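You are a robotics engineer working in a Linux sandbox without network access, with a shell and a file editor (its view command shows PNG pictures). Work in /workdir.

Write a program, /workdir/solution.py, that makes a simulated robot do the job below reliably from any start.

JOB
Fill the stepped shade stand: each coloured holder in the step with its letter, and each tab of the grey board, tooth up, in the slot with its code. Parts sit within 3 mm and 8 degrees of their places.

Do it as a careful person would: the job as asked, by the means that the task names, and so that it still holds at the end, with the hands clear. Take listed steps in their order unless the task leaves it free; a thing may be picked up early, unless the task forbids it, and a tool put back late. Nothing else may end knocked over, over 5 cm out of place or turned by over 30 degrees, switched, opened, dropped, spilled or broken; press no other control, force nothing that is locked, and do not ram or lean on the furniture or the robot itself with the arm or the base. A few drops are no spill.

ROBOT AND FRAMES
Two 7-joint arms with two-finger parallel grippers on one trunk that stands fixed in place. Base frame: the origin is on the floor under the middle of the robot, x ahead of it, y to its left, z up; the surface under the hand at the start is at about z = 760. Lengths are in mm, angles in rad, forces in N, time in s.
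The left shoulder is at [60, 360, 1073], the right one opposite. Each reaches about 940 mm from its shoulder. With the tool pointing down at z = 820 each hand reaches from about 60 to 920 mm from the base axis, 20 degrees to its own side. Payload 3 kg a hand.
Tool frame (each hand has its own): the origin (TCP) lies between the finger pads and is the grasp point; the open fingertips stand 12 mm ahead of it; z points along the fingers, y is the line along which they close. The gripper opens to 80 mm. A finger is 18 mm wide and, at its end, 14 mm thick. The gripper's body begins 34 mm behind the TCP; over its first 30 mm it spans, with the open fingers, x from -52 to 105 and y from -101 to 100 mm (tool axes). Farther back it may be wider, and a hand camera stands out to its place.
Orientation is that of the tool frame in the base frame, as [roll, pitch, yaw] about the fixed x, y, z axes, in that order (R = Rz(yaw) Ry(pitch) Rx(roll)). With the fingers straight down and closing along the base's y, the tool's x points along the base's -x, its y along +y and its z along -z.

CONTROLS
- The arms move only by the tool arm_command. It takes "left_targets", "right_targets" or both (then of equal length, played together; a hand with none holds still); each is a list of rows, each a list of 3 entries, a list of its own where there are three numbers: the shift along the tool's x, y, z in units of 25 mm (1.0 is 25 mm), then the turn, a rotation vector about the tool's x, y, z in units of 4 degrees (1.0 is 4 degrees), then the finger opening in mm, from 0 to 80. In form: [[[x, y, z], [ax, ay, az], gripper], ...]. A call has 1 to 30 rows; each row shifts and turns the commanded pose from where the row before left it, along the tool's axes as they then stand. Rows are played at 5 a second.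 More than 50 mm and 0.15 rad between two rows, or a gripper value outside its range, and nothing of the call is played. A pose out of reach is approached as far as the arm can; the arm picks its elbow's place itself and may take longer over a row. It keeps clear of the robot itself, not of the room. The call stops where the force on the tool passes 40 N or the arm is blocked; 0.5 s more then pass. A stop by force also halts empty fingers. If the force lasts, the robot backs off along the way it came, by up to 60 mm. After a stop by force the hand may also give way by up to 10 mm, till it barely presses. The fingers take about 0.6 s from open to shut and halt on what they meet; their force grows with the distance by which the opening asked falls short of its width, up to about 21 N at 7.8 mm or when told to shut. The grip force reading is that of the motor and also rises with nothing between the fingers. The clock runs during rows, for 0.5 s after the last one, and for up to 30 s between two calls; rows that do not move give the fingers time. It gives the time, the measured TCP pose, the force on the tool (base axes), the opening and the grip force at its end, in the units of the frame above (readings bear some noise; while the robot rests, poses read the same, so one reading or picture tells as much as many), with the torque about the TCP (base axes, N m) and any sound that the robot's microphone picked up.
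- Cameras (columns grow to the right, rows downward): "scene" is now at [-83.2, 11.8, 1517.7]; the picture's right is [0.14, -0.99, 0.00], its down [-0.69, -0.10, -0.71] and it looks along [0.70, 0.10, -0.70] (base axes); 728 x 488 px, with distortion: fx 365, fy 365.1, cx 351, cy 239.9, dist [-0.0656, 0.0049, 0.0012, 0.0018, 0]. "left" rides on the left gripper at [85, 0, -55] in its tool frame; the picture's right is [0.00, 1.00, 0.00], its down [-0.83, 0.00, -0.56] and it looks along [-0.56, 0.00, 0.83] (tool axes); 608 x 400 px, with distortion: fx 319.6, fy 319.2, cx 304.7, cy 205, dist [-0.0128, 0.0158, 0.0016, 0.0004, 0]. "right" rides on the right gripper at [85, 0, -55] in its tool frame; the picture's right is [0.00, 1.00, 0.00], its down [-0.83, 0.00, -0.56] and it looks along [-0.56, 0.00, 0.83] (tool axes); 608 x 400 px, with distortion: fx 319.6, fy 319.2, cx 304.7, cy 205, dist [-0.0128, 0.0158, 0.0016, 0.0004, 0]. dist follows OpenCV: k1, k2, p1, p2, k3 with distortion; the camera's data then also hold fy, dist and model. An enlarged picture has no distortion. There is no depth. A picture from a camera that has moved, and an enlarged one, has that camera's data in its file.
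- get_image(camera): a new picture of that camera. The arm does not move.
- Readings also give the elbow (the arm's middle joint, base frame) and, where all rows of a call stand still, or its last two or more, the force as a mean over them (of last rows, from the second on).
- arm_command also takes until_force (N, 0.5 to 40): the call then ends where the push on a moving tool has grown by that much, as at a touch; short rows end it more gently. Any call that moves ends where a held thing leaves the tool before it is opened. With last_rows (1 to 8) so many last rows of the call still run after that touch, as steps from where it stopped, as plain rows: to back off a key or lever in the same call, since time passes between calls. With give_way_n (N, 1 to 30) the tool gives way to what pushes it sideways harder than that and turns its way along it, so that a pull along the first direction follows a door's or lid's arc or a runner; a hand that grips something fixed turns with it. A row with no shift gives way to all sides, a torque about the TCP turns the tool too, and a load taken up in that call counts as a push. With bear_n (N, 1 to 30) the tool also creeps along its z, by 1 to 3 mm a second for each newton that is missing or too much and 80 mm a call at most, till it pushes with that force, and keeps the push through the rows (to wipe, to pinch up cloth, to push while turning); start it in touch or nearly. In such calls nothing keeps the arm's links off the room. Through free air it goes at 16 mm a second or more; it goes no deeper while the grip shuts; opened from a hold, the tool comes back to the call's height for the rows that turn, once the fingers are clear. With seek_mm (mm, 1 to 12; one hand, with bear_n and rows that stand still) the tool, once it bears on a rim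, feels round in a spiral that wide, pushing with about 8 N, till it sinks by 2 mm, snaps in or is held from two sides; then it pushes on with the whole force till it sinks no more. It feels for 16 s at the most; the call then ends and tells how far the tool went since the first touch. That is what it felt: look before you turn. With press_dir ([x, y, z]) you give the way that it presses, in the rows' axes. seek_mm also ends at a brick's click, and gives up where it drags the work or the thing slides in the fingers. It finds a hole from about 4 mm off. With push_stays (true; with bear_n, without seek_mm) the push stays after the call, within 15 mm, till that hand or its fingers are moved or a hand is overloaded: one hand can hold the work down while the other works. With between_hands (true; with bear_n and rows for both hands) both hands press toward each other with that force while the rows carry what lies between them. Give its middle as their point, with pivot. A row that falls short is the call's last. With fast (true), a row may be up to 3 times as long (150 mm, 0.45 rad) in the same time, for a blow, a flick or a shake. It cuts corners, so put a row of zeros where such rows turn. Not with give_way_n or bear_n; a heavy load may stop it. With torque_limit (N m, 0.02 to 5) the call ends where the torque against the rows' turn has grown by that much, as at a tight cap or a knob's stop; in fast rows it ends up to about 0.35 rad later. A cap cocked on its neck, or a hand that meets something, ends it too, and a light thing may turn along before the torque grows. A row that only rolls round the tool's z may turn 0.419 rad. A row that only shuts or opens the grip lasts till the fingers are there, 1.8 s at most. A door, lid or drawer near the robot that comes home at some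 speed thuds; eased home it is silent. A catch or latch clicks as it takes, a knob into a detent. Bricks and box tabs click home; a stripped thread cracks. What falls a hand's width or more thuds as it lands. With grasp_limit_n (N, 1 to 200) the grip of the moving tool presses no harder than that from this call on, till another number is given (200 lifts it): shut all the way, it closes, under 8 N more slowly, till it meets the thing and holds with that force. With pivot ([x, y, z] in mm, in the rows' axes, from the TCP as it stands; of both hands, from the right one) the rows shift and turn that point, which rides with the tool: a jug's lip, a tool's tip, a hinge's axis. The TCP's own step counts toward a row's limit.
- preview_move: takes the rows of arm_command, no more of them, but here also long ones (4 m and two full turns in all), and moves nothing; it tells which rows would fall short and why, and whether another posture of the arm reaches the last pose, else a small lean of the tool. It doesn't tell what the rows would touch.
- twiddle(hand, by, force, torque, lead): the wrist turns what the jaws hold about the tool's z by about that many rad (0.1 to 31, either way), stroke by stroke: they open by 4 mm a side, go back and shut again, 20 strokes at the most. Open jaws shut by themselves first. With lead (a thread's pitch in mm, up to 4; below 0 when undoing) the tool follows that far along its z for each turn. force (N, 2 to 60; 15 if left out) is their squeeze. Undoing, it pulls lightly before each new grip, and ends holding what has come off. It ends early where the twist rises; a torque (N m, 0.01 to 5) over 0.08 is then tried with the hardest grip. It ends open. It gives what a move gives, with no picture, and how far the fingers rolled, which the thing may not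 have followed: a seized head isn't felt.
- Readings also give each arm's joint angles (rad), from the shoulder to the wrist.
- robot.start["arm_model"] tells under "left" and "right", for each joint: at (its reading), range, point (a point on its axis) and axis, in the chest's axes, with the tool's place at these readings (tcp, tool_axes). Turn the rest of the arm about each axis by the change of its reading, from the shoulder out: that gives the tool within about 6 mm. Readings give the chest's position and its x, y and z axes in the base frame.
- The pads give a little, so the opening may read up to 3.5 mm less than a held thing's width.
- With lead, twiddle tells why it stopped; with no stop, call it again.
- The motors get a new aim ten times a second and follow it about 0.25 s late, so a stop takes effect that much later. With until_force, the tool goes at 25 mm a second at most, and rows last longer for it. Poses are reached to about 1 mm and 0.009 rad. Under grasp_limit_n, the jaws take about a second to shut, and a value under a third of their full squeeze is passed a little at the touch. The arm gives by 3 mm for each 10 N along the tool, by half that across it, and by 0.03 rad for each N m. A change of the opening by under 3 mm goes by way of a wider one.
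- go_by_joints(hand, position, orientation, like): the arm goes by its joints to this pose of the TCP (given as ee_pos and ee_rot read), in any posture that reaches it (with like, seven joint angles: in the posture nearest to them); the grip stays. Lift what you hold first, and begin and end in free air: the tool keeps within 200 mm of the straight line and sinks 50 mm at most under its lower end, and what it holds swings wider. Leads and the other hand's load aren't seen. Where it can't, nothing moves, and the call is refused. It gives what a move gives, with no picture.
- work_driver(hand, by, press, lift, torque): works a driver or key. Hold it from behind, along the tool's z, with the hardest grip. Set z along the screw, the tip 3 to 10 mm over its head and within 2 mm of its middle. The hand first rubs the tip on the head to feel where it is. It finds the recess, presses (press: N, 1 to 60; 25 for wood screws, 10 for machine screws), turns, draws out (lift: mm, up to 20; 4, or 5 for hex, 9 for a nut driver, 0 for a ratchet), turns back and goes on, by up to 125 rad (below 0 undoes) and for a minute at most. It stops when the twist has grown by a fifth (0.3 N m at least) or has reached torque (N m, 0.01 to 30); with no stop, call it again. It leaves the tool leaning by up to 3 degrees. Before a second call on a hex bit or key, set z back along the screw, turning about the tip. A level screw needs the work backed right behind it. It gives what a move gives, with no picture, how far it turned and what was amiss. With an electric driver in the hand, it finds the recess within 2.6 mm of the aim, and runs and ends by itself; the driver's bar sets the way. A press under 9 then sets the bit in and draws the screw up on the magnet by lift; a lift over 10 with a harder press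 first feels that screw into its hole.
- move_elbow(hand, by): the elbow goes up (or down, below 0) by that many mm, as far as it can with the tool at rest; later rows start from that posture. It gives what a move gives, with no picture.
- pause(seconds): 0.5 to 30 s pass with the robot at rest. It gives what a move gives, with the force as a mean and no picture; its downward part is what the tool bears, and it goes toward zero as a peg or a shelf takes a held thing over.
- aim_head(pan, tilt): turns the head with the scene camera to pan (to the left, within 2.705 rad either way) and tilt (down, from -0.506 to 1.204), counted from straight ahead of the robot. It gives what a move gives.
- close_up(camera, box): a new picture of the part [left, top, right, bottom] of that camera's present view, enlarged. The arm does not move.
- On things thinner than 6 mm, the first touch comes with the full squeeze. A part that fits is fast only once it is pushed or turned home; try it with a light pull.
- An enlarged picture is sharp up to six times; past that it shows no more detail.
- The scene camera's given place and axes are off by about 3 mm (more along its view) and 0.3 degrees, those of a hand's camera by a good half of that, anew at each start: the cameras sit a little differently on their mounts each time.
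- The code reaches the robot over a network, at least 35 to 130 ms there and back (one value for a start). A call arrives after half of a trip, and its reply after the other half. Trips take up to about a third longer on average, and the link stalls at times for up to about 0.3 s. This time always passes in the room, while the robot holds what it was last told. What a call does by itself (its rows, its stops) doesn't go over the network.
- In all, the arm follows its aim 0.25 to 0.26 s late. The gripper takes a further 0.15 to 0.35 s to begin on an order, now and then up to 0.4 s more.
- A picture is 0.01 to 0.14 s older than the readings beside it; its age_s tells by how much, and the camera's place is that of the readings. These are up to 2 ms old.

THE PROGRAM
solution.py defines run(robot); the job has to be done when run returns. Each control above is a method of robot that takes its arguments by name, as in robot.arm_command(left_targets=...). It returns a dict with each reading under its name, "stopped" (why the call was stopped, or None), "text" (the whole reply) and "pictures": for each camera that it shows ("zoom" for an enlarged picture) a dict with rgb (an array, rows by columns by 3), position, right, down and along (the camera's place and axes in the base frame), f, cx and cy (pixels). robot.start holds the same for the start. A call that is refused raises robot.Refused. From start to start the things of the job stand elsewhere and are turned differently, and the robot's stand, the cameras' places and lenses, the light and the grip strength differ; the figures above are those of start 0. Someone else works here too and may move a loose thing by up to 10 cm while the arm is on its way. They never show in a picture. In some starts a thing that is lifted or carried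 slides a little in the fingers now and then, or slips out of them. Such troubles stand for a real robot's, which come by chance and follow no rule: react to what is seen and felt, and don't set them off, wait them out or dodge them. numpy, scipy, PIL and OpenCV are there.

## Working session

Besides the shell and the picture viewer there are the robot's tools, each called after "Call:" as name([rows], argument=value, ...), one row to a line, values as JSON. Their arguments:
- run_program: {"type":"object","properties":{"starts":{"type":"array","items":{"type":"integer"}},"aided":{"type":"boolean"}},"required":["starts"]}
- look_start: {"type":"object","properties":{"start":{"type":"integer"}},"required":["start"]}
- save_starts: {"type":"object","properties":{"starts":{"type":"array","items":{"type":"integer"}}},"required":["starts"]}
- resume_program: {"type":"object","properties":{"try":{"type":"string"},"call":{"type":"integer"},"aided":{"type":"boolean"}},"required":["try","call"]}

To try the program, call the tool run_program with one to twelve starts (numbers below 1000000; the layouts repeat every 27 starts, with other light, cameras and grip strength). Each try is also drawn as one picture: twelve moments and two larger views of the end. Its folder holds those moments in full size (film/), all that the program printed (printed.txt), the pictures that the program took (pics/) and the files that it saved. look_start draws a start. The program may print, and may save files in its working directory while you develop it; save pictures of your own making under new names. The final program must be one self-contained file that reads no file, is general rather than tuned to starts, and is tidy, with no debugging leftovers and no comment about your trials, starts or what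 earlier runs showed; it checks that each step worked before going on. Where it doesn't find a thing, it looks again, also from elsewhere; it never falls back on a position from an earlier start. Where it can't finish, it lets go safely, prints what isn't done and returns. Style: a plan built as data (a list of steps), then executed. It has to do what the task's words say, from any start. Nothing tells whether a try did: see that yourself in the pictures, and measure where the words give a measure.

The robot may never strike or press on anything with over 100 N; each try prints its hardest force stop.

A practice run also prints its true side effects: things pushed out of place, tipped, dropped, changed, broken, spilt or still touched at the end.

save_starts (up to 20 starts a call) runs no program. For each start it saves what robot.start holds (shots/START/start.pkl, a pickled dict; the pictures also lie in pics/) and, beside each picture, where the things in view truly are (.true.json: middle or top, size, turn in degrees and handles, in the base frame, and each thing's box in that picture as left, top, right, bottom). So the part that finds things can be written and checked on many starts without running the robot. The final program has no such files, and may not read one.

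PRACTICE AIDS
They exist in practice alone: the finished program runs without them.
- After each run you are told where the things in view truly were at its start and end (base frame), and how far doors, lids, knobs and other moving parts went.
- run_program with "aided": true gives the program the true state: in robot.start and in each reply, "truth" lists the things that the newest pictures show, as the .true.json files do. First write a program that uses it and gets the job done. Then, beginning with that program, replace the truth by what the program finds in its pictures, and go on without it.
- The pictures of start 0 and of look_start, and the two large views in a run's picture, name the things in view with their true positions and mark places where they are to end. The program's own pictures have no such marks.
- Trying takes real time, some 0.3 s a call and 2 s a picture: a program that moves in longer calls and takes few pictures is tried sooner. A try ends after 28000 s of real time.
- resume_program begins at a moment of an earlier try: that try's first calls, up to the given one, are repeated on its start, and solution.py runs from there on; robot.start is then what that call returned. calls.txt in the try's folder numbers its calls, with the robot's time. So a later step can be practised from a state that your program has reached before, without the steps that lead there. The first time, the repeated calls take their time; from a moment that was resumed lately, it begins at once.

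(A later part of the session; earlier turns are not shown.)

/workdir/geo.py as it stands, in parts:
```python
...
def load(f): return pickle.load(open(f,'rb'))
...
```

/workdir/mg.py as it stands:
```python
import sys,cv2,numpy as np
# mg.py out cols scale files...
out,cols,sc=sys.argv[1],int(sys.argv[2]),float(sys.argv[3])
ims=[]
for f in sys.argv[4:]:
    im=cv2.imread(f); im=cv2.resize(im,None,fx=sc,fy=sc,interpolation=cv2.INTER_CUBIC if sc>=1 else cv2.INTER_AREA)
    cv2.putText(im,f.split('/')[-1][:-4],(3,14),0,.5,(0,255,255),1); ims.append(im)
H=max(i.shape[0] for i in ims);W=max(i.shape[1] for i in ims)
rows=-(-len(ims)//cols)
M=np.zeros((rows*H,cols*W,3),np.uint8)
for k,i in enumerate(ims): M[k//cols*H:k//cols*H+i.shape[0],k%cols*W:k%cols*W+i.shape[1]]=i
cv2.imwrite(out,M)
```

View /workdir/start0/pics/000_scene.png

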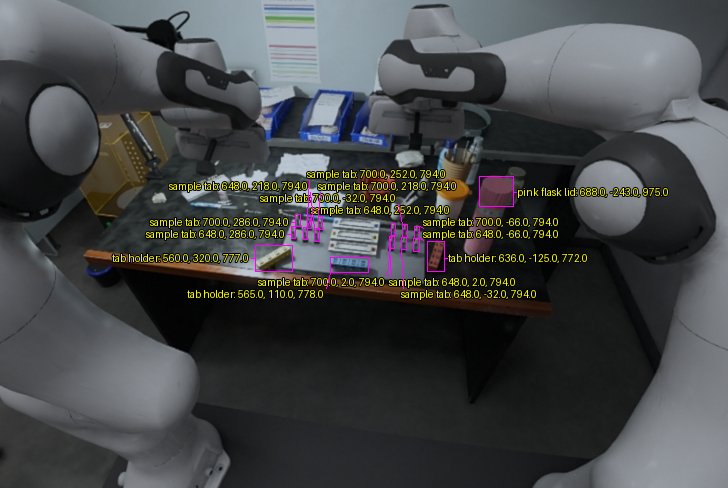

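```bash
cd /workdir; cat tab.py; python3 tab.py | head -120; ls v runs/005_start0 runs/006_start0 runs/007_start0; python3 -c "
import pickle
st=pickle.load(open('shots/0/start.pkl','rb'))
import json
print(st['arm_model'])
print([k for k in st])
"
```

```text
import json,pickle,glob,numpy as np,os
for s in sorted(int(x) for x in os.listdir('shots')):
    T={}
    for c in ('scene','left','right'):
        for t in json.load(open(f'shots/{s}/pics/000_{c}.true.json'))['things']:
            T[(t['name'],str(t.get('centre')))]=t
    st=pickle.load(open(f'shots/{s}/start.pkl','rb'))
    tabs=np.array([t['centre'] for t in T.values() if t['name']=='sample tab'])
    print(s,'ntabs',len(tabs),tabs.min(0),tabs.max(0),set(t['yaw'] for t in T.values() if t['name']=='sample tab'),'L',st['left_ee_pos'],'R',st['right_ee_pos'])
    for t in T.values():
        if t['name']!='sample tab':
            if 'size' in t: print('     ',t['name'],t['centre'],t['yaw'],t['tilt'],t['foot_top_z'])
            else: print('     ',t)
0 ntabs 12 [648. -66. 794.] [700. 286. 794.] {-90.0} L [577.7, 392.3, 1048.3] R [656.3, -21.5, 1095.9]
      tab holder [636.0, -125.0, 772.0] -14.0 0 [760.0, 784.0]
      tab holder [560.0, 320.0, 777.0] 135.0 8 [759.0, 795.0]
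      tab holder [565.0, 110.0, 778.0] -90.0 0 [766.0, 790.0]
      pink flask lid [688.0, -243.0, 975.0] -90.0 0 [955.0, 995.0]
1 ntabs 12 [ 648. -216.  794.] [700. 136. 794.] {-90.0} L [585.7, 217.4, 1042.1] R [627.8, -233.0, 1119.4]
      tab holder [584.0, -252.0, 777.0] -96.0 7 [759.0, 795.0]
      tab holder [506.0, 76.0, 772.0] -77.0 90 [760.0, 784.0]
      tab holder [575.0, -84.0, 778.0] -84.0 0 [766.0, 790.0]
      pink flask lid [688.0, -393.0, 975.0] -90.0 0 [955.0, 995.0]
2 ntabs 12 [ 698. -166.  794.] [750. 186. 794.] {-90.0} L [545.3, 306.4, 1044.4] R [546.1, -121.2, 1020.8]
      tab holder [619.0, -159.0, 778.0] -105.0 0 [766.0, 790.0]
      tab holder [645.0, 235.0, 776.0] 74.0 5 [759.0, 793.0]
      tab holder [595.0, 44.0, 778.0] -94.0 0 [766.0, 790.0]
      pink flask lid [738.0, -343.0, 975.0] -90.0 0 [955.0, 995.0]
3 ntabs 12 [ 648. -166.  794.] [700. 186. 794.] {-90.0} L [468.7, 330.9, 1109.4] R [518.7, -132.1, 1053.6]
      tab holder [569.0, -280.0, 772.0] 38.0 0 [760.0, 784.0]
      tab holder [556.0, 240.0, 776.0] -105.0 5 [760.0, 792.0]
      tab holder [560.0, -114.0, 778.0] -148.0 0 [766.0, 790.0]
      pink flask lid [688.0, -343.0, 975.0] -90.0 0 [955.0, 995.0]
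4 ntabs 12 [ 698. -216.  794.] [750. 136. 794.] {-90.0} L [548.4, 283.7, 1081.6] R [514.9, -158.1, 1032.8]
      tab holder [653.0, -294.0, 772.0] -135.0 0 [760.0, 784.0]
      tab holder [630.0, 139.0, 778.0] -138.0 0 [766.0, 790.0]
      tab holder [615.0, -40.0, 778.0] -90.0 0 [766.0, 790.0]
      {'name': 'lamp head', 'centre': [773.0, 390.0, 1257.0], 'handles': [[750.0, 382.0, 1287.0]], 'moves': 'turns', 'axis': [-0.97, 0.23, 0.0], 'pivot': [826.0, 448.0, 1273.0], 'now': -0.0, 'shut_open': [0.0, 35.0]}
5 ntabs 12 [748. -66. 794.] [800. 286. 794.] {-90.0} L [471.0, 298.5, 1034.1] R [680.1, -145.5, 1022.2]
      tab holder [691.0, -62.0, 778.0] -72.0 0 [766.0, 790.0]
      tab holder [694.0, 332.0, 776.0] 110.0 6 [760.0, 793.0]
      tab holder [653.0, 65.0, 778.0] -139.0 0 [766.0, 790.0]
      pink flask lid [788.0, -243.0, 975.0] -90.0 0 [955.0, 995.0]
6 ntabs 12 [ 698. -166.  794.] [750. 186. 794.] {-90.0} L [576.6, 360.0, 1103.9] R [653.7, -113.8, 1101.7]
      tab holder [721.0, -238.0, 775.0] -113.0 4 [759.0, 791.0]
      tab holder [673.0, 296.0, 772.0] 23.0 0 [760.0, 784.0]
      tab holder [602.0, -19.0, 778.0] -179.0 0 [766.0, 790.0]
      {'name': 'lamp head', 'centre': [773.0, 440.0, 1257.0], 'handles': [[750.0, 432.0, 1287.0]], 'moves': 'turns', 'axis': [-0.97, 0.23, 0.0], 'pivot': [826.0, 499.0, 1273.0], 'now': -0.0, 'shut_open': [0.0, 35.0]}
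7 ntabs 12 [ 748. -266.  794.] [800.  86. 794.] {-90.0} L [479.2, 190.8, 1113.1] R [541.6, -234.9, 1115.4]
      tab holder [779.0, -326.0, 772.0] 179.0 0 [760.0, 784.0]
      tab holder [661.0, 75.0, 778.0] 177.0 0 [766.0, 790.0]
      tab holder [741.0, 183.0, 772.0] 104.0 0 [760.0, 784.0]
      pink flask lid [788.0, -443.0, 975.0] -90.0 0 [955.0, 995.0]
8 ntabs 12 [ 648. -266.  794.] [700.  86. 794.] {-90.0} L [583.5, 237.0, 1038.5] R [482.2, -248.3, 1096.2]
      tab holder [554.0, -160.0, 778.0] -80.0 0 [766.0, 790.0]
      tab holder [719.0, 218.0, 772.0] 92.0 0 [760.0, 784.0]
      tab holder [757.0, -15.0, 775.0] 88.0 1 [763.0, 788.0]
      {'name': 'lamp head', 'centre': [723.0, 340.0, 1257.0], 'handles': [[700.0, 332.0, 1287.0]], 'moves': 'turns', 'axis': [-0.97, 0.23, 0.0], 'pivot': [776.0, 399.0, 1273.0], 'now': -0.0, 'shut_open': [0.0, 35.0]}
9 ntabs 12 [ 648. -216.  794.] [700. 136. 794.] {-90.0} L [631.1, 255.2, 1084.3] R [602.5, -164.7, 1077.9]
      tab holder [603.0, -298.0, 772.0] 45.0 0 [760.0, 784.0]
      tab holder [594.0, 161.0, 778.0] -115.0 0 [766.0, 790.0]
      tab holder [756.0, -192.0, 773.0] -82.0 59 [757.0, 790.0]
      {'name': 'lamp head', 'centre': [723.0, 390.0, 1257.0], 'handles': [[700.0, 382.0, 1287.0]], 'moves': 'turns', 'axis': [-0.97, 0.23, 0.0], 'pivot': [776.0, 448.0, 1273.0], 'now': -0.0, 'shut_open': [0.0, 35.0]}
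10 ntabs 12 [648. -66. 794.] [700. 286. 794.] {-90.0} L [469.0, 435.3, 1037.2] R [409.3, -32.8, 1095.3]
      tab holder [563.0, -111.0, 776.0] 72.0 6 [760.0, 793.0]
      tab holder [619.0, 397.0, 772.0] -19.0 0 [760.0, 784.0]
      tab holder [565.0, 110.0, 778.0] -90.0 0 [766.0, 790.0]
      {'name': 'lamp head', 'centre': [723.0, 540.0, 1257.0], 'handles': [[700.0, 532.0, 1287.0]], 'moves': 'turns', 'axis': [-0.97, 0.23, 0.0], 'pivot': [776.0, 599.0, 1273.0], 'now': -0.0, 'shut_open': [0.0, 35.0]}
11 ntabs 12 [ 698. -116.  794.] [750. 236. 794.] {-90.0} L [529.4, 281.2, 1064.9] R [634.5, -106.5, 1103.4]
      tab holder [724.0, -213.0, 772.0] -8.0 0 [760.0, 784.0]
      tab holder [768.0, 311.0, 772.0] 159.0 0 [760.0, 784.0]
      tab holder [653.0, 279.0, 772.0] 4.0 0 [760.0, 784.0]
      pink flask lid [738.0, -293.0, 975.0] -90.0 0 [955.0, 995.0]
12 ntabs 12 [ 698. -216.  794.] [750. 136. 794.] {-90.0} L [606.8, 318.8, 1043.2] R [502.4, -201.6, 1045.2]
      tab holder [637.0, -352.0, 772.0] -173.0 0 [760.0, 784.0]
      tab holder [716.0, 240.0, 772.0] -156.0 0 [760.0, 784.0]
      tab holder [615.0, -40.0, 778.0] -90.0 0 [766.0, 790.0]
      {'name': 'lamp head', 'centre': [773.0, 390.0, 1257.0], 'handles': [[750.0, 382.0, 1287.0]], 'moves': 'turns', 'axis': [-0.97, 0.23, 0.0], 'pivot': [826.0, 448.0, 1273.0], 'now': -0.0, 'shut_open': [0.0, 35.0]}
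13 ntabs 12 [ 698. -116.  794.] [750. 236. 794.] {-90.0} L [568.2, 352.7, 1065.5] R [563.8, -168.7, 1053.7]
      tab holder [642.0, -147.0, 778.0] 67.0 8 [759.0, 796.0]
      tab holder [739.0, 322.0, 772.0] 172.0 0 [760.0, 784.0]
      tab holder [615.0, 60.0, 778.0] -90.0 0 [766.0, 790.0]
      pink flask lid [738.0, -293.0, 975.0] -90.0 0 [955.0, 995.0]
14 ntabs 12 [748. -66. 794.] [800. 286. 794.] {-90.0} L [582.4, 379.9, 1095.3] R [428.2, -561.8, 1023.9]
      tab holder [666.0, -121.0, 776.0] 69.0 5 [760.0, 792.0]
      tab holder [788.0, 419.0, 772.0] 24.0 0 [760.0, 784.0]
      tab holder [665.0, 110.0, 778.0] -90.0 0 [766.0, 790.0]
      {'name': 'lamp head', 'centre': [823.0, 540.0, 1257.0], 'handles': [[800.0, 532.0, 1287.0]], 'moves': 'turns', 'axis': [-0.97, 0.23, 0.0], 'pivot': [876.0, 598.0, 1273.0], 'now': -0.0, 'shut_open': [0.0, 35.0]}
15 ntabs 12 [ 748. -116.  794.] [800. 236. 794.] {-90.0} L [513.5, 310.5, 1092.9] R [622.0, -142.5, 1032.9]
      tab holder [636.0, 104.0, 777.0] -119.0 11 [759.0, 796.0]
      tab holder [712.0, 276.0, 777.0] -83.0 6 [759.0, 794.0]
      tab holder [812.0, 306.0, 772.0] 137.0 0 [760.0, 784.0]
      pink flask lid [788.0, -293.0, 975.0] -90.0 0 [955.0, 995.0]
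16 ntabs 12 [748. -66. 794.] [800. 286. 794.] {-90.0} L [524.3, 350.8, 1054.0] R [577.9, -102.8, 1013.9]
      tab holder [673.0, -68.0, 778.0] 158.0 0 [766.0, 790.0]
      tab holder [641.0, 279.0, 778.0] 79.0 0 [766.0, 790.0]
      tab holder [737.0, -157.0, 772.0] -8.0 0 [760.0, 784.0]
      pink flask lid [788.0, -243.0, 975.0] -90.0 0 [955.0, 995.0]
17 ntabs 12 [748. -66. 794.] [800. 286. 794.] {-90.0} L [478.8, 286.4, 1085.8] R [536.1, -39.5, 1053.1]
      tab holder [687.0, -40.0, 778.0] -109.0 0 [766.0, 790.0]
      tab holder [661.0, 313.0, 778.0] 104.0 0 [766.0, 790.0]
      tab holder [769.0, -151.0, 772.0] 10.0 0 [760.0, 784.0]
      pink flask lid [788.0, -243.0, 975.0] -90.0 0 [955.0, 995.0]
18 ntabs 12 [ 698. -116.  794.] [750. 236. 794.] {-90.0} L [586.9, 359.1, 1019.2] R [557.0, -123.7, 1013.0]
      tab holder [607.0, 70.0, 778.0] -45.0 0 [766.0, 790.0]
      tab holder [594.0, 254.0, 778.0] -116.0 0 [766.0, 790.0]
      tab holder [847.0, -322.0, 772.0] -56.0 0 [760.0, 784.0]
      pink flask lid [738.0, -293.0, 975.0] -90.0 0 [955.0, 995.0]
19 ntabs 12 [ 648. -216.  794.] [700. 136. 794.] {-90.0} L [626.4, 298.6, 1101.4] R [531.4, -231.6, 1079.9]
      tab holder [507.0, -221.0, 772.0] 99.0 90 [760.0, 784.0]
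      tab holder [564.0, 130.0, 778.0] 165.0 0 [766.0, 790.0]
      tab holder [553.0, -65.0, 778.0] -153.0 0 [766.0, 790.0]
      {'name': 'lamp head', 'centre': [723.0, 390.0, 1257.0], 'handles': [[700.0, 382.0, 1287.0]], 'moves': 'turns', 'axis': [-0.97, 0.23, 0.0], 'pivot': [776.0, 448.0, 1273.0], 'now': -0.0, 'shut_open': [0.0, 35.0]}
20 ntabs 12 [ 748. -266.  794.] [800.  86. 794.] {-90.0} L [511.7, 160.1, 1055.4] R [522.5, -278.6, 1071.7]
      tab holder [699.0, -243.0, 778.0] -98.0 0 [766.0, 790.0]
      tab holder [793.0, 181.0, 772.0] 133.0 0 [760.0, 784.0]
      tab holder [671.0, -71.0, 778.0] 103.0 0 [766.0, 790.0]
      pink flask lid [788.0, -443.0, 975.0] -90.0 0 [955.0, 995.0]
21 ntabs 12 [ 698. -116.  794.] [750. 236. 794.] {-90.0} L [458.1, 255.3, 1068.5] R [417.2, -580.5, 1032.8]
      tab holder [646.0, -264.0, 772.0] -126.0 0 [760.0, 784.0]
      tab holder [740.0, 357.0, 772.0] 147.0 0 [760.0, 784.0]
      tab holder [651.0, 239.0, 778.0] 103.0 0 [766.0, 790.0]
      {'name': 'lamp button', 'centre': [757.0, 450.0, 1302.0], 'handles': [[758.0, 447.0, 1303.0]], 'moves': 'slides', 'axis': [-0.36, 0.92, -0.13], 'now': -0.0, 'shut_open': [0.0, 3.0]}
22 ntabs 12 [ 698. -166.  794.] [750. 186. 794.] {-90.0} L [565.6, 263.6, 1074.2] R [535.7, -197.4, 1093.9]
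      tab holder [582.0, -141.0, 777.0] -108.0 12 [759.0, 794.0]
      tab holder [650.0, 224.0, 777.0] 106.0 6 [759.0, 795.0]
      tab holder [615.0, 10.0, 778.0] -90.0 0 [766.0, 790.0]
      pink flask lid [738.0, -343.0, 975.0] -90.0 0 [955.0, 995.0]
23 ntabs 12 [ 748. -116.  794.] [800. 236. 794.] {-90.0} L [489.7, 305.0, 1115.2] R [543.5, -143.9, 1069.6]
      tab holder [666.0, 219.0, 778.0] 132.0 0 [766.0, 790.0]
      tab holder [733.0, 323.0, 772.0] -2.0 0 [760.0, 784.0]
      tab holder [705.0, -194.0, 772.0] -154.0 0 [760.0, 784.0]
      pink flask lid [788.0, -293.0, 975.0] -90.0 0 [955.0, 995.0]
runs/005_start0:
a0.pkl
a0.png
a1.pkl
a1.png
a2.pkl
a2.png
a3.pkl
a3.png
a4.pkl
a4.png
a5.pkl
a5.png
a6.pkl
a6.png
a7.pkl
a7.png
a8.pkl
a8.png
a9.pkl
a9.png
calls.txt
film
film.png
h0.pkl
h0.png
h1.pkl
h1.png
h2.pkl
h2.png
h3.pkl
h3.png
pics
printed.txt
solution.py
t0.pkl
t0.png
t1.pkl
t1.png
t2.pkl
t2.png
t3.pkl
t3.png
y0.pkl
y0.png

runs/006_start0:
calls.txt
film
film.png
g0.pkl
g0.png
g1.pkl
g1.png
g2.pkl
g2.png
g3.pkl
g3.png
held0.pkl
held0.png
held1.pkl
held1.png
held2.pkl
held2.png
pics
pre0.pkl
pre0.png
pre1.pkl
pre1.png
pre2.pkl
pre2.png
printed.txt
shut0.pkl
shut0.png
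shut1.pkl
shut1.png
shut2.pkl
shut2.png
side0.pkl
side0.png
side1.pkl
side1.png
side2.pkl
side2.png
sidefull0.pkl
sidefull0.png
sidefull1.pkl
sidefull1.png
sidefull2.pkl
sidefull2.png
solution.py

runs/007_start0:
above.pkl
above.png
c0.pkl
c0.png
c1.pkl
c1.png
c2.pkl
c2.png
c3.pkl
c3.png
c4.pkl
c4.png
c5.pkl
c5.png
c6.pkl
c6.png
calls.txt
d0.pkl
d0.png
d1.pkl
d1.png
d2.pkl
d2.png
e0.pkl
e0.png
e1.pkl
e1.png
e2.pkl
e2.png
film
film.png
held.pkl
held.png
pics
placed.pkl
placed.png
printed.txt
solution.py
tababove.pkl
tababove.png
tabplaced.pkl
tabplaced.png

v:
a.png
b.png
m0.png
m1.png
m2.png
m3.png
{'left': {'at': [-0.06074, -0.06056, -0.0014, 2.20261, -0.00017, 0.99972, -0.06213], 'range': [[-2.86234, 2.86234], [-1.72788, 1.72788], [-2.86234, 2.86234], [0.10472, 3.03687], [-2.86234, 2.86234], [-0.57596, 3.12414], [-3.64774, 2.07694]], 'point': [[60.0, 360.0, 0.0], [60.0, 360.0, 0.0], [40.9, 358.8, 315.4], [123.1, 364.0, 320.4], [490.0, 386.8, 182.2], [490.0, 386.8, 182.2], [577.8, 392.3, 75.2]], 'axis': [[0.0, 0.0, -1.0], [-0.0608, 0.9982, 0.0], [0.0605, 0.0037, -0.9982], [-0.0622, 0.9981, -0.0001], [-0.8397, -0.0522, 0.5406], [-0.0621, 0.9981, 0.0], [0.0, 0.0, 1.0]], 'slides': [False, False, False, False, False, False, False], 'tcp': [577.8, 392.3, -24.8], 'tool_axes': [[-1.0, 0.0, 0.0], [0.0, 1.0, 0.0], [0.0, 0.0, -1.0]]}, 'right': {'at': [0.4674, 0.42603, 0.06161, 1.41756, -0.02653, 1.29852, 0.53075], 'range': [[-2.86234, 2.86234], [-1.72788, 1.72788], [-2.86234, 2.86234], [0.10472, 3.03687], [-2.86234, 2.86234], [-0.57596, 3.12414], [-3.64774, 2.07694]], 'point': [[60.0, -360.0, 0.0], [60.0, -360.0, 0.0], [176.6, -301.2, 287.8], [241.2, -262.8, 253.7], [580.4, -66.3, 230.0], [580.4, -66.3, 230.0], [656.4, -21.7, 123.0]], 'axis': [[0.0, 0.0, 1.0], [-0.4506, 0.8927,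 0.0], [0.3689, 0.1862, 0.9106], [-0.4998, 0.8657, 0.0255], [0.8307, 0.4875, -0.2687], [-0.5061, 0.8624, 0.0], [0.0002, 0.0001, -1.0]], 'slides': [False, False, False, False, False, False, False], 'tcp': [656.4, -21.7, 23.0], 'tool_axes': [[-1.0, 0.0, -0.0002], [0.0, 1.0, 0.0001], [0.0002, 0.0001, -1.0]]}}
['stopped', 'text', 't', 'left_ee_pos', 'left_ee_rot', 'left_force', 'left_moment', 'left_gripper_width', 'left_grip_force', 'left_joint angles', 'left_elbow', 'right_ee_pos', 'right_ee_rot', 'right_force', 'right_moment', 'right_gripper_width', 'right_grip_force', 'right_joint angles', 'right_elbow', 'chest position', 'chest axes', 'head pan, tilt', 'pictures', 'arm_model']
```

```bash
cd /workdir; python3 mg.py v/a.png 3 0.75 runs/005_start0/a0.png runs/005_start0/a2.png runs/005_start0/a5.png runs/005_start0/h0.png runs/005_start0/h2.png runs/005_start0/t0.png runs/005_start0/t2.png runs/005_start0/y0.png runs/006_start0/held0.png runs/006_start0/side0.png runs/007_start0/held.png runs/007_start0/c3.png; cat runs/005_start0/solution.py
```

```text
import numpy as np, pickle, cv2
from scipy.spatial.transform import Rotation as Rot
DOWN=np.array([[-1.,0,0],[0,1,0],[0,0,-1]])
def Rz(a): return Rot.from_euler('z',a,degrees=True).as_matrix()
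def Ry(a): return Rot.from_euler('y',a,degrees=True).as_matrix()
def Rx(a): return Rot.from_euler('x',a,degrees=True).as_matrix()
class B:
    def __init__(s,robot):
        s.r=robot; s.last=robot.start; s.n=0; s.g={'left':80,'right':80}
    def pose(s,h):
        return np.array(s.last[h+'_ee_pos']),Rot.from_euler('xyz',s.last[h+'_ee_rot']).as_matrix()
    def move(s,h,p,R=None,g=None,step=40,rot=0.13,hold=0,**kw):
        p0,R0=s.pose(h)
        if R is None: R=R0
        if g is not None: s.g[h]=g
        p=np.array(p,float)
        rv=Rot.from_matrix(R0.T@R).as_rotvec()
        n=int(max(1,np.ceil(np.linalg.norm(p-p0)/step),np.ceil(np.linalg.norm(rv)/rot)))
        rows=[];Rc=R0
        for i in range(n):
            rows.append([list(Rc.T@(p-p0)/n/25),list(np.degrees(rv)/n/4),s.g[h]])
            Rc=Rc@Rot.from_rotvec(rv/n).as_matrix()
        rows+=[[[0,0,0],[0,0,0],s.g[h]]]*hold
        for i in range(0,len(rows),30):
            s.last=s.r.arm_command(**{h+'_targets':rows[i:i+30]},**kw)
            if s.last['stopped']: break
        q,Q=s.pose(h)
        print(h,'t',s.last['t'],'to',p.round(1),'err',(q-p).round(1),np.degrees(Rot.from_matrix(Q@R.T).as_rotvec()).round(2),s.last['stopped'],'F',s.last[h+'_force'],'w',s.last[h+'_gripper_width'],list(s.last.get('pictures',{})))
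        return s.last
    def save(s,name,r,key):
        p=r['pictures'][key]
        pickle.dump((p,{k:v for k,v in r.items() if k!='pictures'}),open(name+'.pkl','wb'))
        cv2.imwrite(name+'.png',p['rgb'][:,:,::-1])
    def shot(s,cam,name):
        r=s.r.get_image(camera=cam); s.save(name,r,cam); return r
    def zoom(s,cam,box,name):
        r=s.r.close_up(camera=cam,box=box); s.save(name,r,'zoom'); return r
def proj(p,P):
    P=np.atleast_2d(P)-p['position']
    x=P@p['right']/(P@p['along']);y=P@p['down']/(P@p['along'])
    k1,k2,p1,p2,k3=p.get('dist',[0]*5)
    r=x*x+y*y;g=1+k1*r+k2*r*r
    xd=x*g+2*p1*x*y+p2*(r+2*x*x);yd=y*g+p1*(r+2*y*y)+2*p2*x*y
    return np.c_[xd*p['f']+p['cx'],yd*p.get('fy',p['f'])+p['cy']]
def run(robot):
    b=B(robot)
    print(robot.start['truth'])
    b.move('right',[500,-300,1100])
    def look(name,target,dist,yaw,lean,box=(102,67,506,333),h='left'):
        R=Rz(yaw)@Ry(lean)@DOWN
        al=R@np.array([-.56,0,.83]); al/=np.linalg.norm(al)
        p=np.array(target)-dist*al-R@np.array([85,0,-55])
        b.move(h,p,R,hold=3)
        return b.zoom(h,list(box),name)
    S=[674,110,790]
    look('a0',S,230,0,34)
    look('a1',S,220,0,0)
    look('a2',S,220,0,-15)
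    look('a3',S,220,-45,0)
    look('a4',S,220,-90,0)
    look('a5',S,220,-90,25)
    look('a6',S,220,0,10)
    look('a7',S,220,45,0)
    r=look('a8',S,220,90,0)
    print(r['text'])
    look('a9',S,220,90,25)
    Hc=[565,110,785]
    look('h0',Hc,190,90,0,(152,100,456,300))
    look('h1',Hc,190,0,34,(152,100,456,300))
    look('h2',Hc,190,0,-10,(152,100,456,300))
    look('h3',Hc,190,-90,0,(152,100,456,300))
    T=[674,252,790]
    look('t0',T,200,-90,0,(182,120,426,280))
    look('t1',T,200,0,-20,(182,120,426,280))
    look('t2',T,200,0,34,(182,120,426,280))
    look('t3',T,200,90,0,(182,120,426,280))
    Y=[560,320,777]
    look('y0',Y,200,45,-25,(152,100,456,300))
    r=b.move('left',[600,200,900],Rz(-90)@DOWN)
    print(r['truth'])
    for i in range(3):
        r=robot.pause(seconds=0.5); print(r['left_ee_pos'],r['left_ee_rot'])
    for d in ([0,0,0],[1,0,0],[1,0,0],[-1,0,0],[-1,0,0],[0,1,0],[0,1,0],[0,-1,0],[0,-1,0],[.3,0,0],[.3,0,0],[.3,0,0],[0,0,1],[0,0,-1],[0,0,10],[0,0,-10],[10,0,0],[-10,0,0],[0,0,0],[0,0,0]):
        r=robot.arm_command(left_targets=[[[x/25 for x in d],[0,0,0],80]]); print(d,r['t'],r['left_ee_pos'],r['left_ee_rot'],r['left_force'])
```

View /workdir/v/a.png

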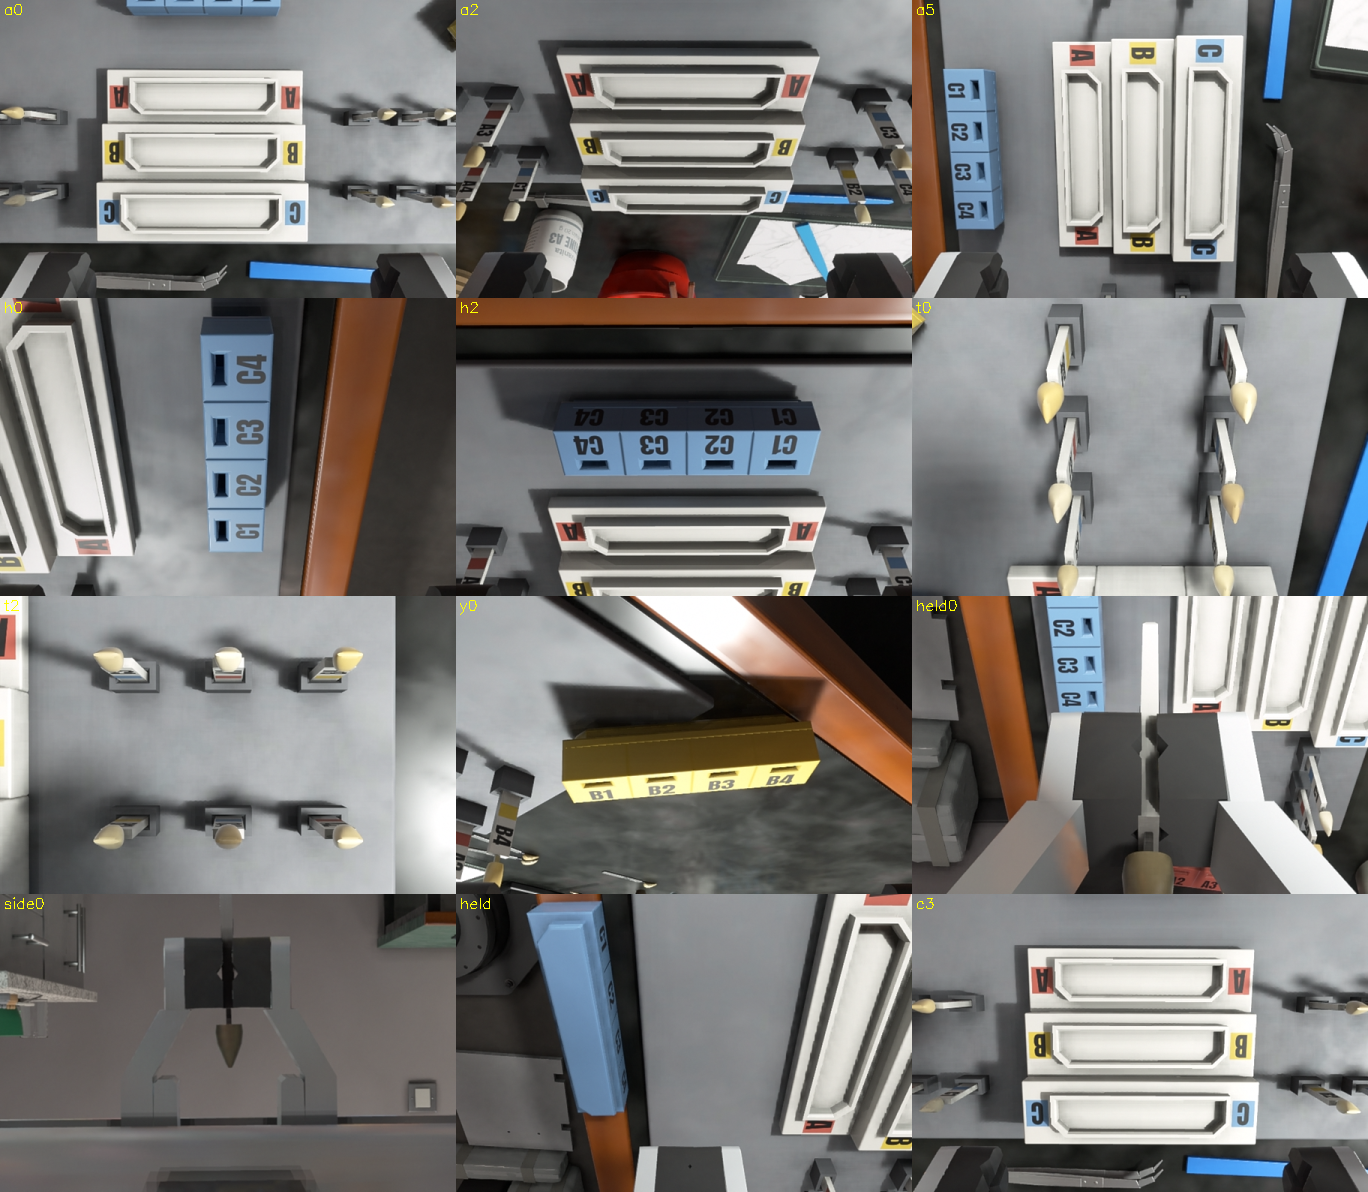

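```bash
cd /workdir; sed -n '/^def run/,$p' runs/007_start0/solution.py; cut -c1-220 runs/007_start0/printed.txt | tail -32; df -h . | tail -1; free -g | head -2; ls runs/007_start0/pics | head -5; cat runs/007_start0/pics/$(ls runs/007_start0/pics | grep json | head -1); head -c 900 runs/007_start0/calls.txt
```

```text
def run(robot):
    b=B(robot)
    def look(name,target,dist,yaw,lean,box=(102,67,506,333),h='left'):
        R=Rz(yaw)@Ry(lean)@DOWN
        al=R@np.array([-.56,0,.83]); al/=np.linalg.norm(al)
        p=np.array(target)-dist*al-R@np.array([85,0,-55])
        b.move(h,p,R,hold=3)
        return b.zoom(h,list(box),name)
    def exact(h,p,R,g=None):
        b.move(h,p,R,g=g,hold=1)
        b.move(h,p,R,g=g,hold=1)
    RL=Rz(-90)@DOWN
    def tr(r,n): print([(t['centre'],t['yaw'],t['tilt'],t['foot_top_z']) for t in r.get('truth',[]) if t['name']==n and t['centre'][2]>795])
    b.move('right',[550,-150,1080])
    S=[674,110,790]
    b.move('left',[600,230,930],DOWN)
    look('c0',S,210,0,0)
    look('c1',S,210,90,0)
    look('c2',S,210,90,30)
    look('c3',S,210,0,25)
    look('c4',S,210,-90,30)
    look('c5',S,210,-90,0)
    look('c6',[634,110,780],170,-90,34,(182,120,426,280))
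    b.move('left',[565,110,860],RL,g=40)
    exact('left',[565,110,815],RL)
    b.move('left',[565,110,786],RL,step=10,until_force=8)
    r=b.move('left',[565,110,786],RL,g=0,hold=5); print(r['left_grip_force'])
    b.move('left',[565,110,860],RL,step=20,hold=5)
    print(b.last['left_mean force'])
    b.zoom('left',[102,67,506,333],'held')
    b.move('left',[600,230,950],RL,hold=2)
    look('e0',[600,200,942],230,90,-56,(243,160,365,240),'right')
    b.move('left',[600,230,950],DOWN,hold=2)
    b.zoom('right',[203,133,405,267],'e1')
    b.move('left',[600,230,950],Rx(-40)@DOWN,hold=2)
    b.zoom('right',[203,133,405,267],'e2')
    b.move('left',[600,230,950],RL,hold=2)
    b.move('right',[550,-150,1080],DOWN)
    b.move('left',[710,110,860],RL)
    exact('left',[710,110,830],RL)
    b.zoom('left',[102,67,506,333],'above')
    r=b.move('left',[710,110,810],RL,step=5,until_force=6)
    r=b.move('left',b.pose('left')[0],RL,g=34,hold=3)
    b.move('left',[710,110,880],RL)
    r=b.shot('left','placed'); tr(r,'tab holder')
    look('d0',[710,110,822],170,-90,0,(152,100,456,300))
    look('d1',[710,110,822],170,-90,30,(152,100,456,300))
    b.move('left',[648,218,880],RL,g=14)
    exact('left',[648,218,835],RL)
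    b.move('left',[648,218,802],RL,step=10,until_force=8)
    b.move('left',[648,218,802],RL,g=0,hold=5)
    b.move('left',[648,218,880],RL,step=20)
    b.move('left',[715.5,97.5,880],RL)
    exact('left',[715.5,97.5,864],RL)
    b.zoom('left',[182,160,426,320],'tababove')
    r=b.move('left',[715.5,97.5,835],RL,step=5,until_force=4)
    r=b.move('left',b.pose('left')[0],RL,g=14,hold=3)
    b.move('left',[715.5,97.5,900],RL)
    r=b.shot('left','tabplaced'); tr(r,'sample tab')
    look('d2',[710,110,830],170,0,-10,(152,100,456,300))
20.9
left t 34.7 to [565. 110. 860.] err [-2.5 -0.6 -0.8] [ 0.11 -0.02  0.18] stopped in row 8 (left hand): the held thing left the tool; the commanded pose is now the measured one F [-0.4, -0.6, -0.5] w 0.2 []
[-0.38, 0.03, -0.05]
left t 36.5 to [600. 230. 950.] err [ 0.9 -0.4  0.8] [-0.11 -0.03  0.01] None F [-1.0, -1.1, -0.2] w 0.2 []
right t 41.2 to [600.   63.1 981.7] err [ 0.  -0.9 -0.8] [-0.02 -0.12 -0.18] None F [0.3, -0.1, -0.5] w 80.0 []
left t 44.9 to [600. 230. 950.] err [-2.3  0.7 -0.5] [ 0.21 -0.   -0.32] None F [-0.6, 0.3, 0.1] w 0.2 []
left t 47.1 to [600. 230. 950.] err [1.1 0.1 0.7] [ 0.03 -0.06  0.32] None F [-0.4, -0.4, 0.7] w 0.2 []
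left t 51.0 to [600. 230. 950.] err [-0.5 -0.4 -0.8] [-0.4  -0.09  0.01] None F [0.0, 0.5, 0.3] w 0.2 []
right t 55.1 to [ 550. -150. 1080.] err [-0.1 -0.2  0.7] [-0.09 -0.11  0.21] None F [-0.7, 0.0, -0.1] w 80.0 []
left t 56.6 to [710. 110. 860.] err [-1.1  0.8 -0.6] [0.17 0.38 0.01] None F [-0.4, 0.4, 0.1] w 0.2 []
left t 57.6 to [710. 110. 830.] err [ 0.4 -0.8 -0.9] [ 0.34 -0.21  0.07] None F [-0.1, 0.4, -0.3] w 0.2 []
left t 58.5 to [710. 110. 830.] err [0.1 0.3 0.6] [-0.29 -0.32  0.13] None F [0.5, -0.5, 1.1] w 0.2 []
left t 60.3 to [710. 110. 810.] err [0.6 0.8 6.3] [ 0.    0.21 -0.22] stopped in row 5 (left hand): the force on the tool changed by as much as was asked; the commanded pose now lies on the row's line, as far along as th
left t 61.6 to [710.6 110.8 816.3] err [ 0.5 -1.1  0.1] [ 0.    0.21 -0.22] None F [0.7, -0.3, -0.4] w 33.7 []
left t 62.7 to [710. 110. 880.] err [-1.  -0.8  0.2] [ 0.12 -0.21  0.3 ] None F [-1.0, -0.8, 0.3] w 33.7 []
[]
left t 64.3 to [710.  120.1 907.9] err [ 0.7  1.8 -1.3] [ 0.    0.21 -0.1 ] None F [0.9, -0.2, 0.0] w 33.7 []
left t 66.5 to [710.   75.8 901.5] err [-0.6 -0.9  1.3] [-0.32 -0.08  0.08] None F [-0.7, 0.3, 0.1] w 33.7 []
left t 68.1 to [648. 218. 880.] err [ 0.6  0.4 -0.1] [ 0.11 -0.26  0.01] None F [0.1, 0.2, 0.0] w 13.9 []
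left t 69.3 to [648. 218. 835.] err [-0.1 -0.6  1.1] [ 0.11  0.32 -0.1 ] None F [-1.1, 0.7, -0.4] w 13.9 []
left t 70.2 to [648. 218. 835.] err [ 0.3 -0.4 -0.4] [ 0.17 -0.21 -0.1 ] None F [0.8, 0.4, -0.3] w 13.9 []
left t 72.1 to [648. 218. 802.] err [-0.6  2.1  0.5] [-0.4   0.21 -0.1 ] None F [-0.2, -0.7, 0.2] w 13.9 []
left t 73.8 to [648. 218. 802.] err [ 0.1 -0.4 -0.5] [ 0.23 -0.21  0.41] None F [0.6, 0.0, 0.2] w 2.9 []
left t 75.2 to [648. 218. 880.] err [-0.7  0.1  0. ] [0.11 0.09 0.01] None F [0.3, 1.0, -0.2] w 2.9 []
left t 76.5 to [715.5  97.5 880. ] err [ 0.2 -2.4 -0.8] [0.11 0.09 0.01] None F [0.4, 0.1, -0.3] w 2.9 []
left t 77.5 to [715.5  97.5 864. ] err [ 0.7 -0.1  1.2] [-0.4  -0.03 -0.1 ] None F [0.2, 0.2, 0.0] w 2.9 []
left t 78.4 to [715.5  97.5 864. ] err [-0.5  0.6 -0.3] [ 0.11  0.09 -0.1 ] None F [-0.4, -0.4, -0.2] w 2.9 []
left t 80.3 to [715.5  97.5 835. ] err [ 0.1  2.3 -0.2] [ 0.11  0.09 -0.1 ] None F [-0.7, -0.2, -0.6] w 2.9 []
left t 81.6 to [715.6  99.8 834.8] err [ 0.  -0.5 -0.1] [ 0.12 -0.38  0.41] None F [0.1, 0.8, -0.1] w 13.4 []
left t 82.6 to [715.5  97.5 900. ] err [ 1.8  0.3 -0.3] [-0.52  0.03 -0.1 ] None F [1.0, 0.1, -0.4] w 13.4 []
[([712.0, 98.0, 888.0], -90.0, 1, [859.0, 916.0])]
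left t 86.4 to [685.2 110.  912.9] err [-1.5 -1.  -0.4] [ 0.2   0.09 -0.17] None F [-0.4, 0.5, 0.2] w 13.4 []
/dev/vda        252G  1.6G   80G   2% /
               total        used        free      shared  buff/cache   available
Mem:               3           0           3           0           0           3
000_left.json
000_left.png
000_right.json
000_right.png
000_scene.json
{"position": [493.0, 393.0, 1104.3], "right": [0.0012, 1.0, -0.0006], "down": [0.8275, -0.0006, 0.5614], "along": [0.5614, -0.0012, -0.8275], "f": 319.6, "cx": 304.7, "cy": 205.0, "fy": 319.2, "dist": [-0.0128, 0.0158, 0.0016, 0.0004, 0], "model": "radial", "age_s": 0.026}1 2.4 s arm_command
2 4.1 s arm_command
3 6.1 s arm_command
4 6.1 s close_up
5 9.9 s arm_command
6 10.0 s close_up
7 12.2 s arm_command
8 12.2 s close_up
9 16.0 s arm_command
10 16.1 s close_up
11 20.9 s arm_command
12 21.0 s close_up
13 23.2 s arm_command
14 23.2 s close_up
15 25.4 s arm_command
16 25.5 s close_up
17 27.1 s arm_command
18 28.2 s arm_command
19 29.2 s arm_command
20 30.9 s arm_command
21 32.6 s arm_command
22 34.7 s arm_command
23 34.7 s close_up
24 36.5 s arm_command
25 41.2 s arm_command
26 41.3 s close_up
27 44.9 s arm_command
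28 44.9 s close_up
29 47.1 s arm_command
30 47.2 s close_up
31 51.0 s arm_command
32 55.1 s arm_command
33 56.6 s arm_command
34 57.6 s arm_command
35 58.5 s arm_command
36 58.6 s close_up
37 60.3 s arm_command
38 61.6 s arm_command
39 62.7 s arm_command
40 62.8 s get_image
41 64.3 s arm_command
42 64.3 s close_up
43 66.5 s arm_command
44 66.6 s
```

```bash
cd /workdir; python3 - <<'E'
import json
d=json.load(open('shots/0/pics/000_scene.true.json'))
print([k for k in d]); 
for t in d['things'][:5]: print(t)
for k in d:
    if k!='things': print(k,d[k])
E
python3 -c "import numpy,scipy,cv2,sys;print(numpy.__version__,scipy.__version__,cv2.__version__,sys.version)"
```

```text
['time_s', 'things']
{'name': 'sample tab', 'centre': [648.0, 252.0, 794.0], 'size': [10.0, 7.0, 57.0], 'yaw': -90.0, 'tilt': 0, 'foot_top_z': [766.0, 823.0], 'box': [303, 227, 307, 239]}
{'name': 'sample tab', 'centre': [700.0, 286.0, 794.0], 'size': [10.0, 7.0, 57.0], 'yaw': -90.0, 'tilt': 0, 'foot_top_z': [766.0, 823.0], 'box': [295, 214, 300, 226]}
{'name': 'sample tab', 'centre': [648.0, 2.0, 794.0], 'size': [10.0, 7.0, 57.0], 'yaw': -90.0, 'tilt': 0, 'foot_top_z': [766.0, 823.0], 'box': [389, 236, 394, 248]}
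{'name': 'sample tab', 'centre': [700.0, -32.0, 794.0], 'size': [10.0, 7.0, 57.0], 'yaw': -90.0, 'tilt': 0, 'foot_top_z': [766.0, 823.0], 'box': [402, 224, 407, 237]}
{'name': 'tab holder', 'centre': [636.0, -125.0, 772.0], 'size': [100.0, 24.0, 24.0], 'yaw': -14.0, 'tilt': 0, 'foot_top_z': [760.0, 784.0], 'box': [427, 241, 444, 271]}
time_s 0.0
2.3.5 1.16.1 4.12.0 3.13.15 (main, Aug  5 2026, 12:25:43) [GCC 15.3.0]
```

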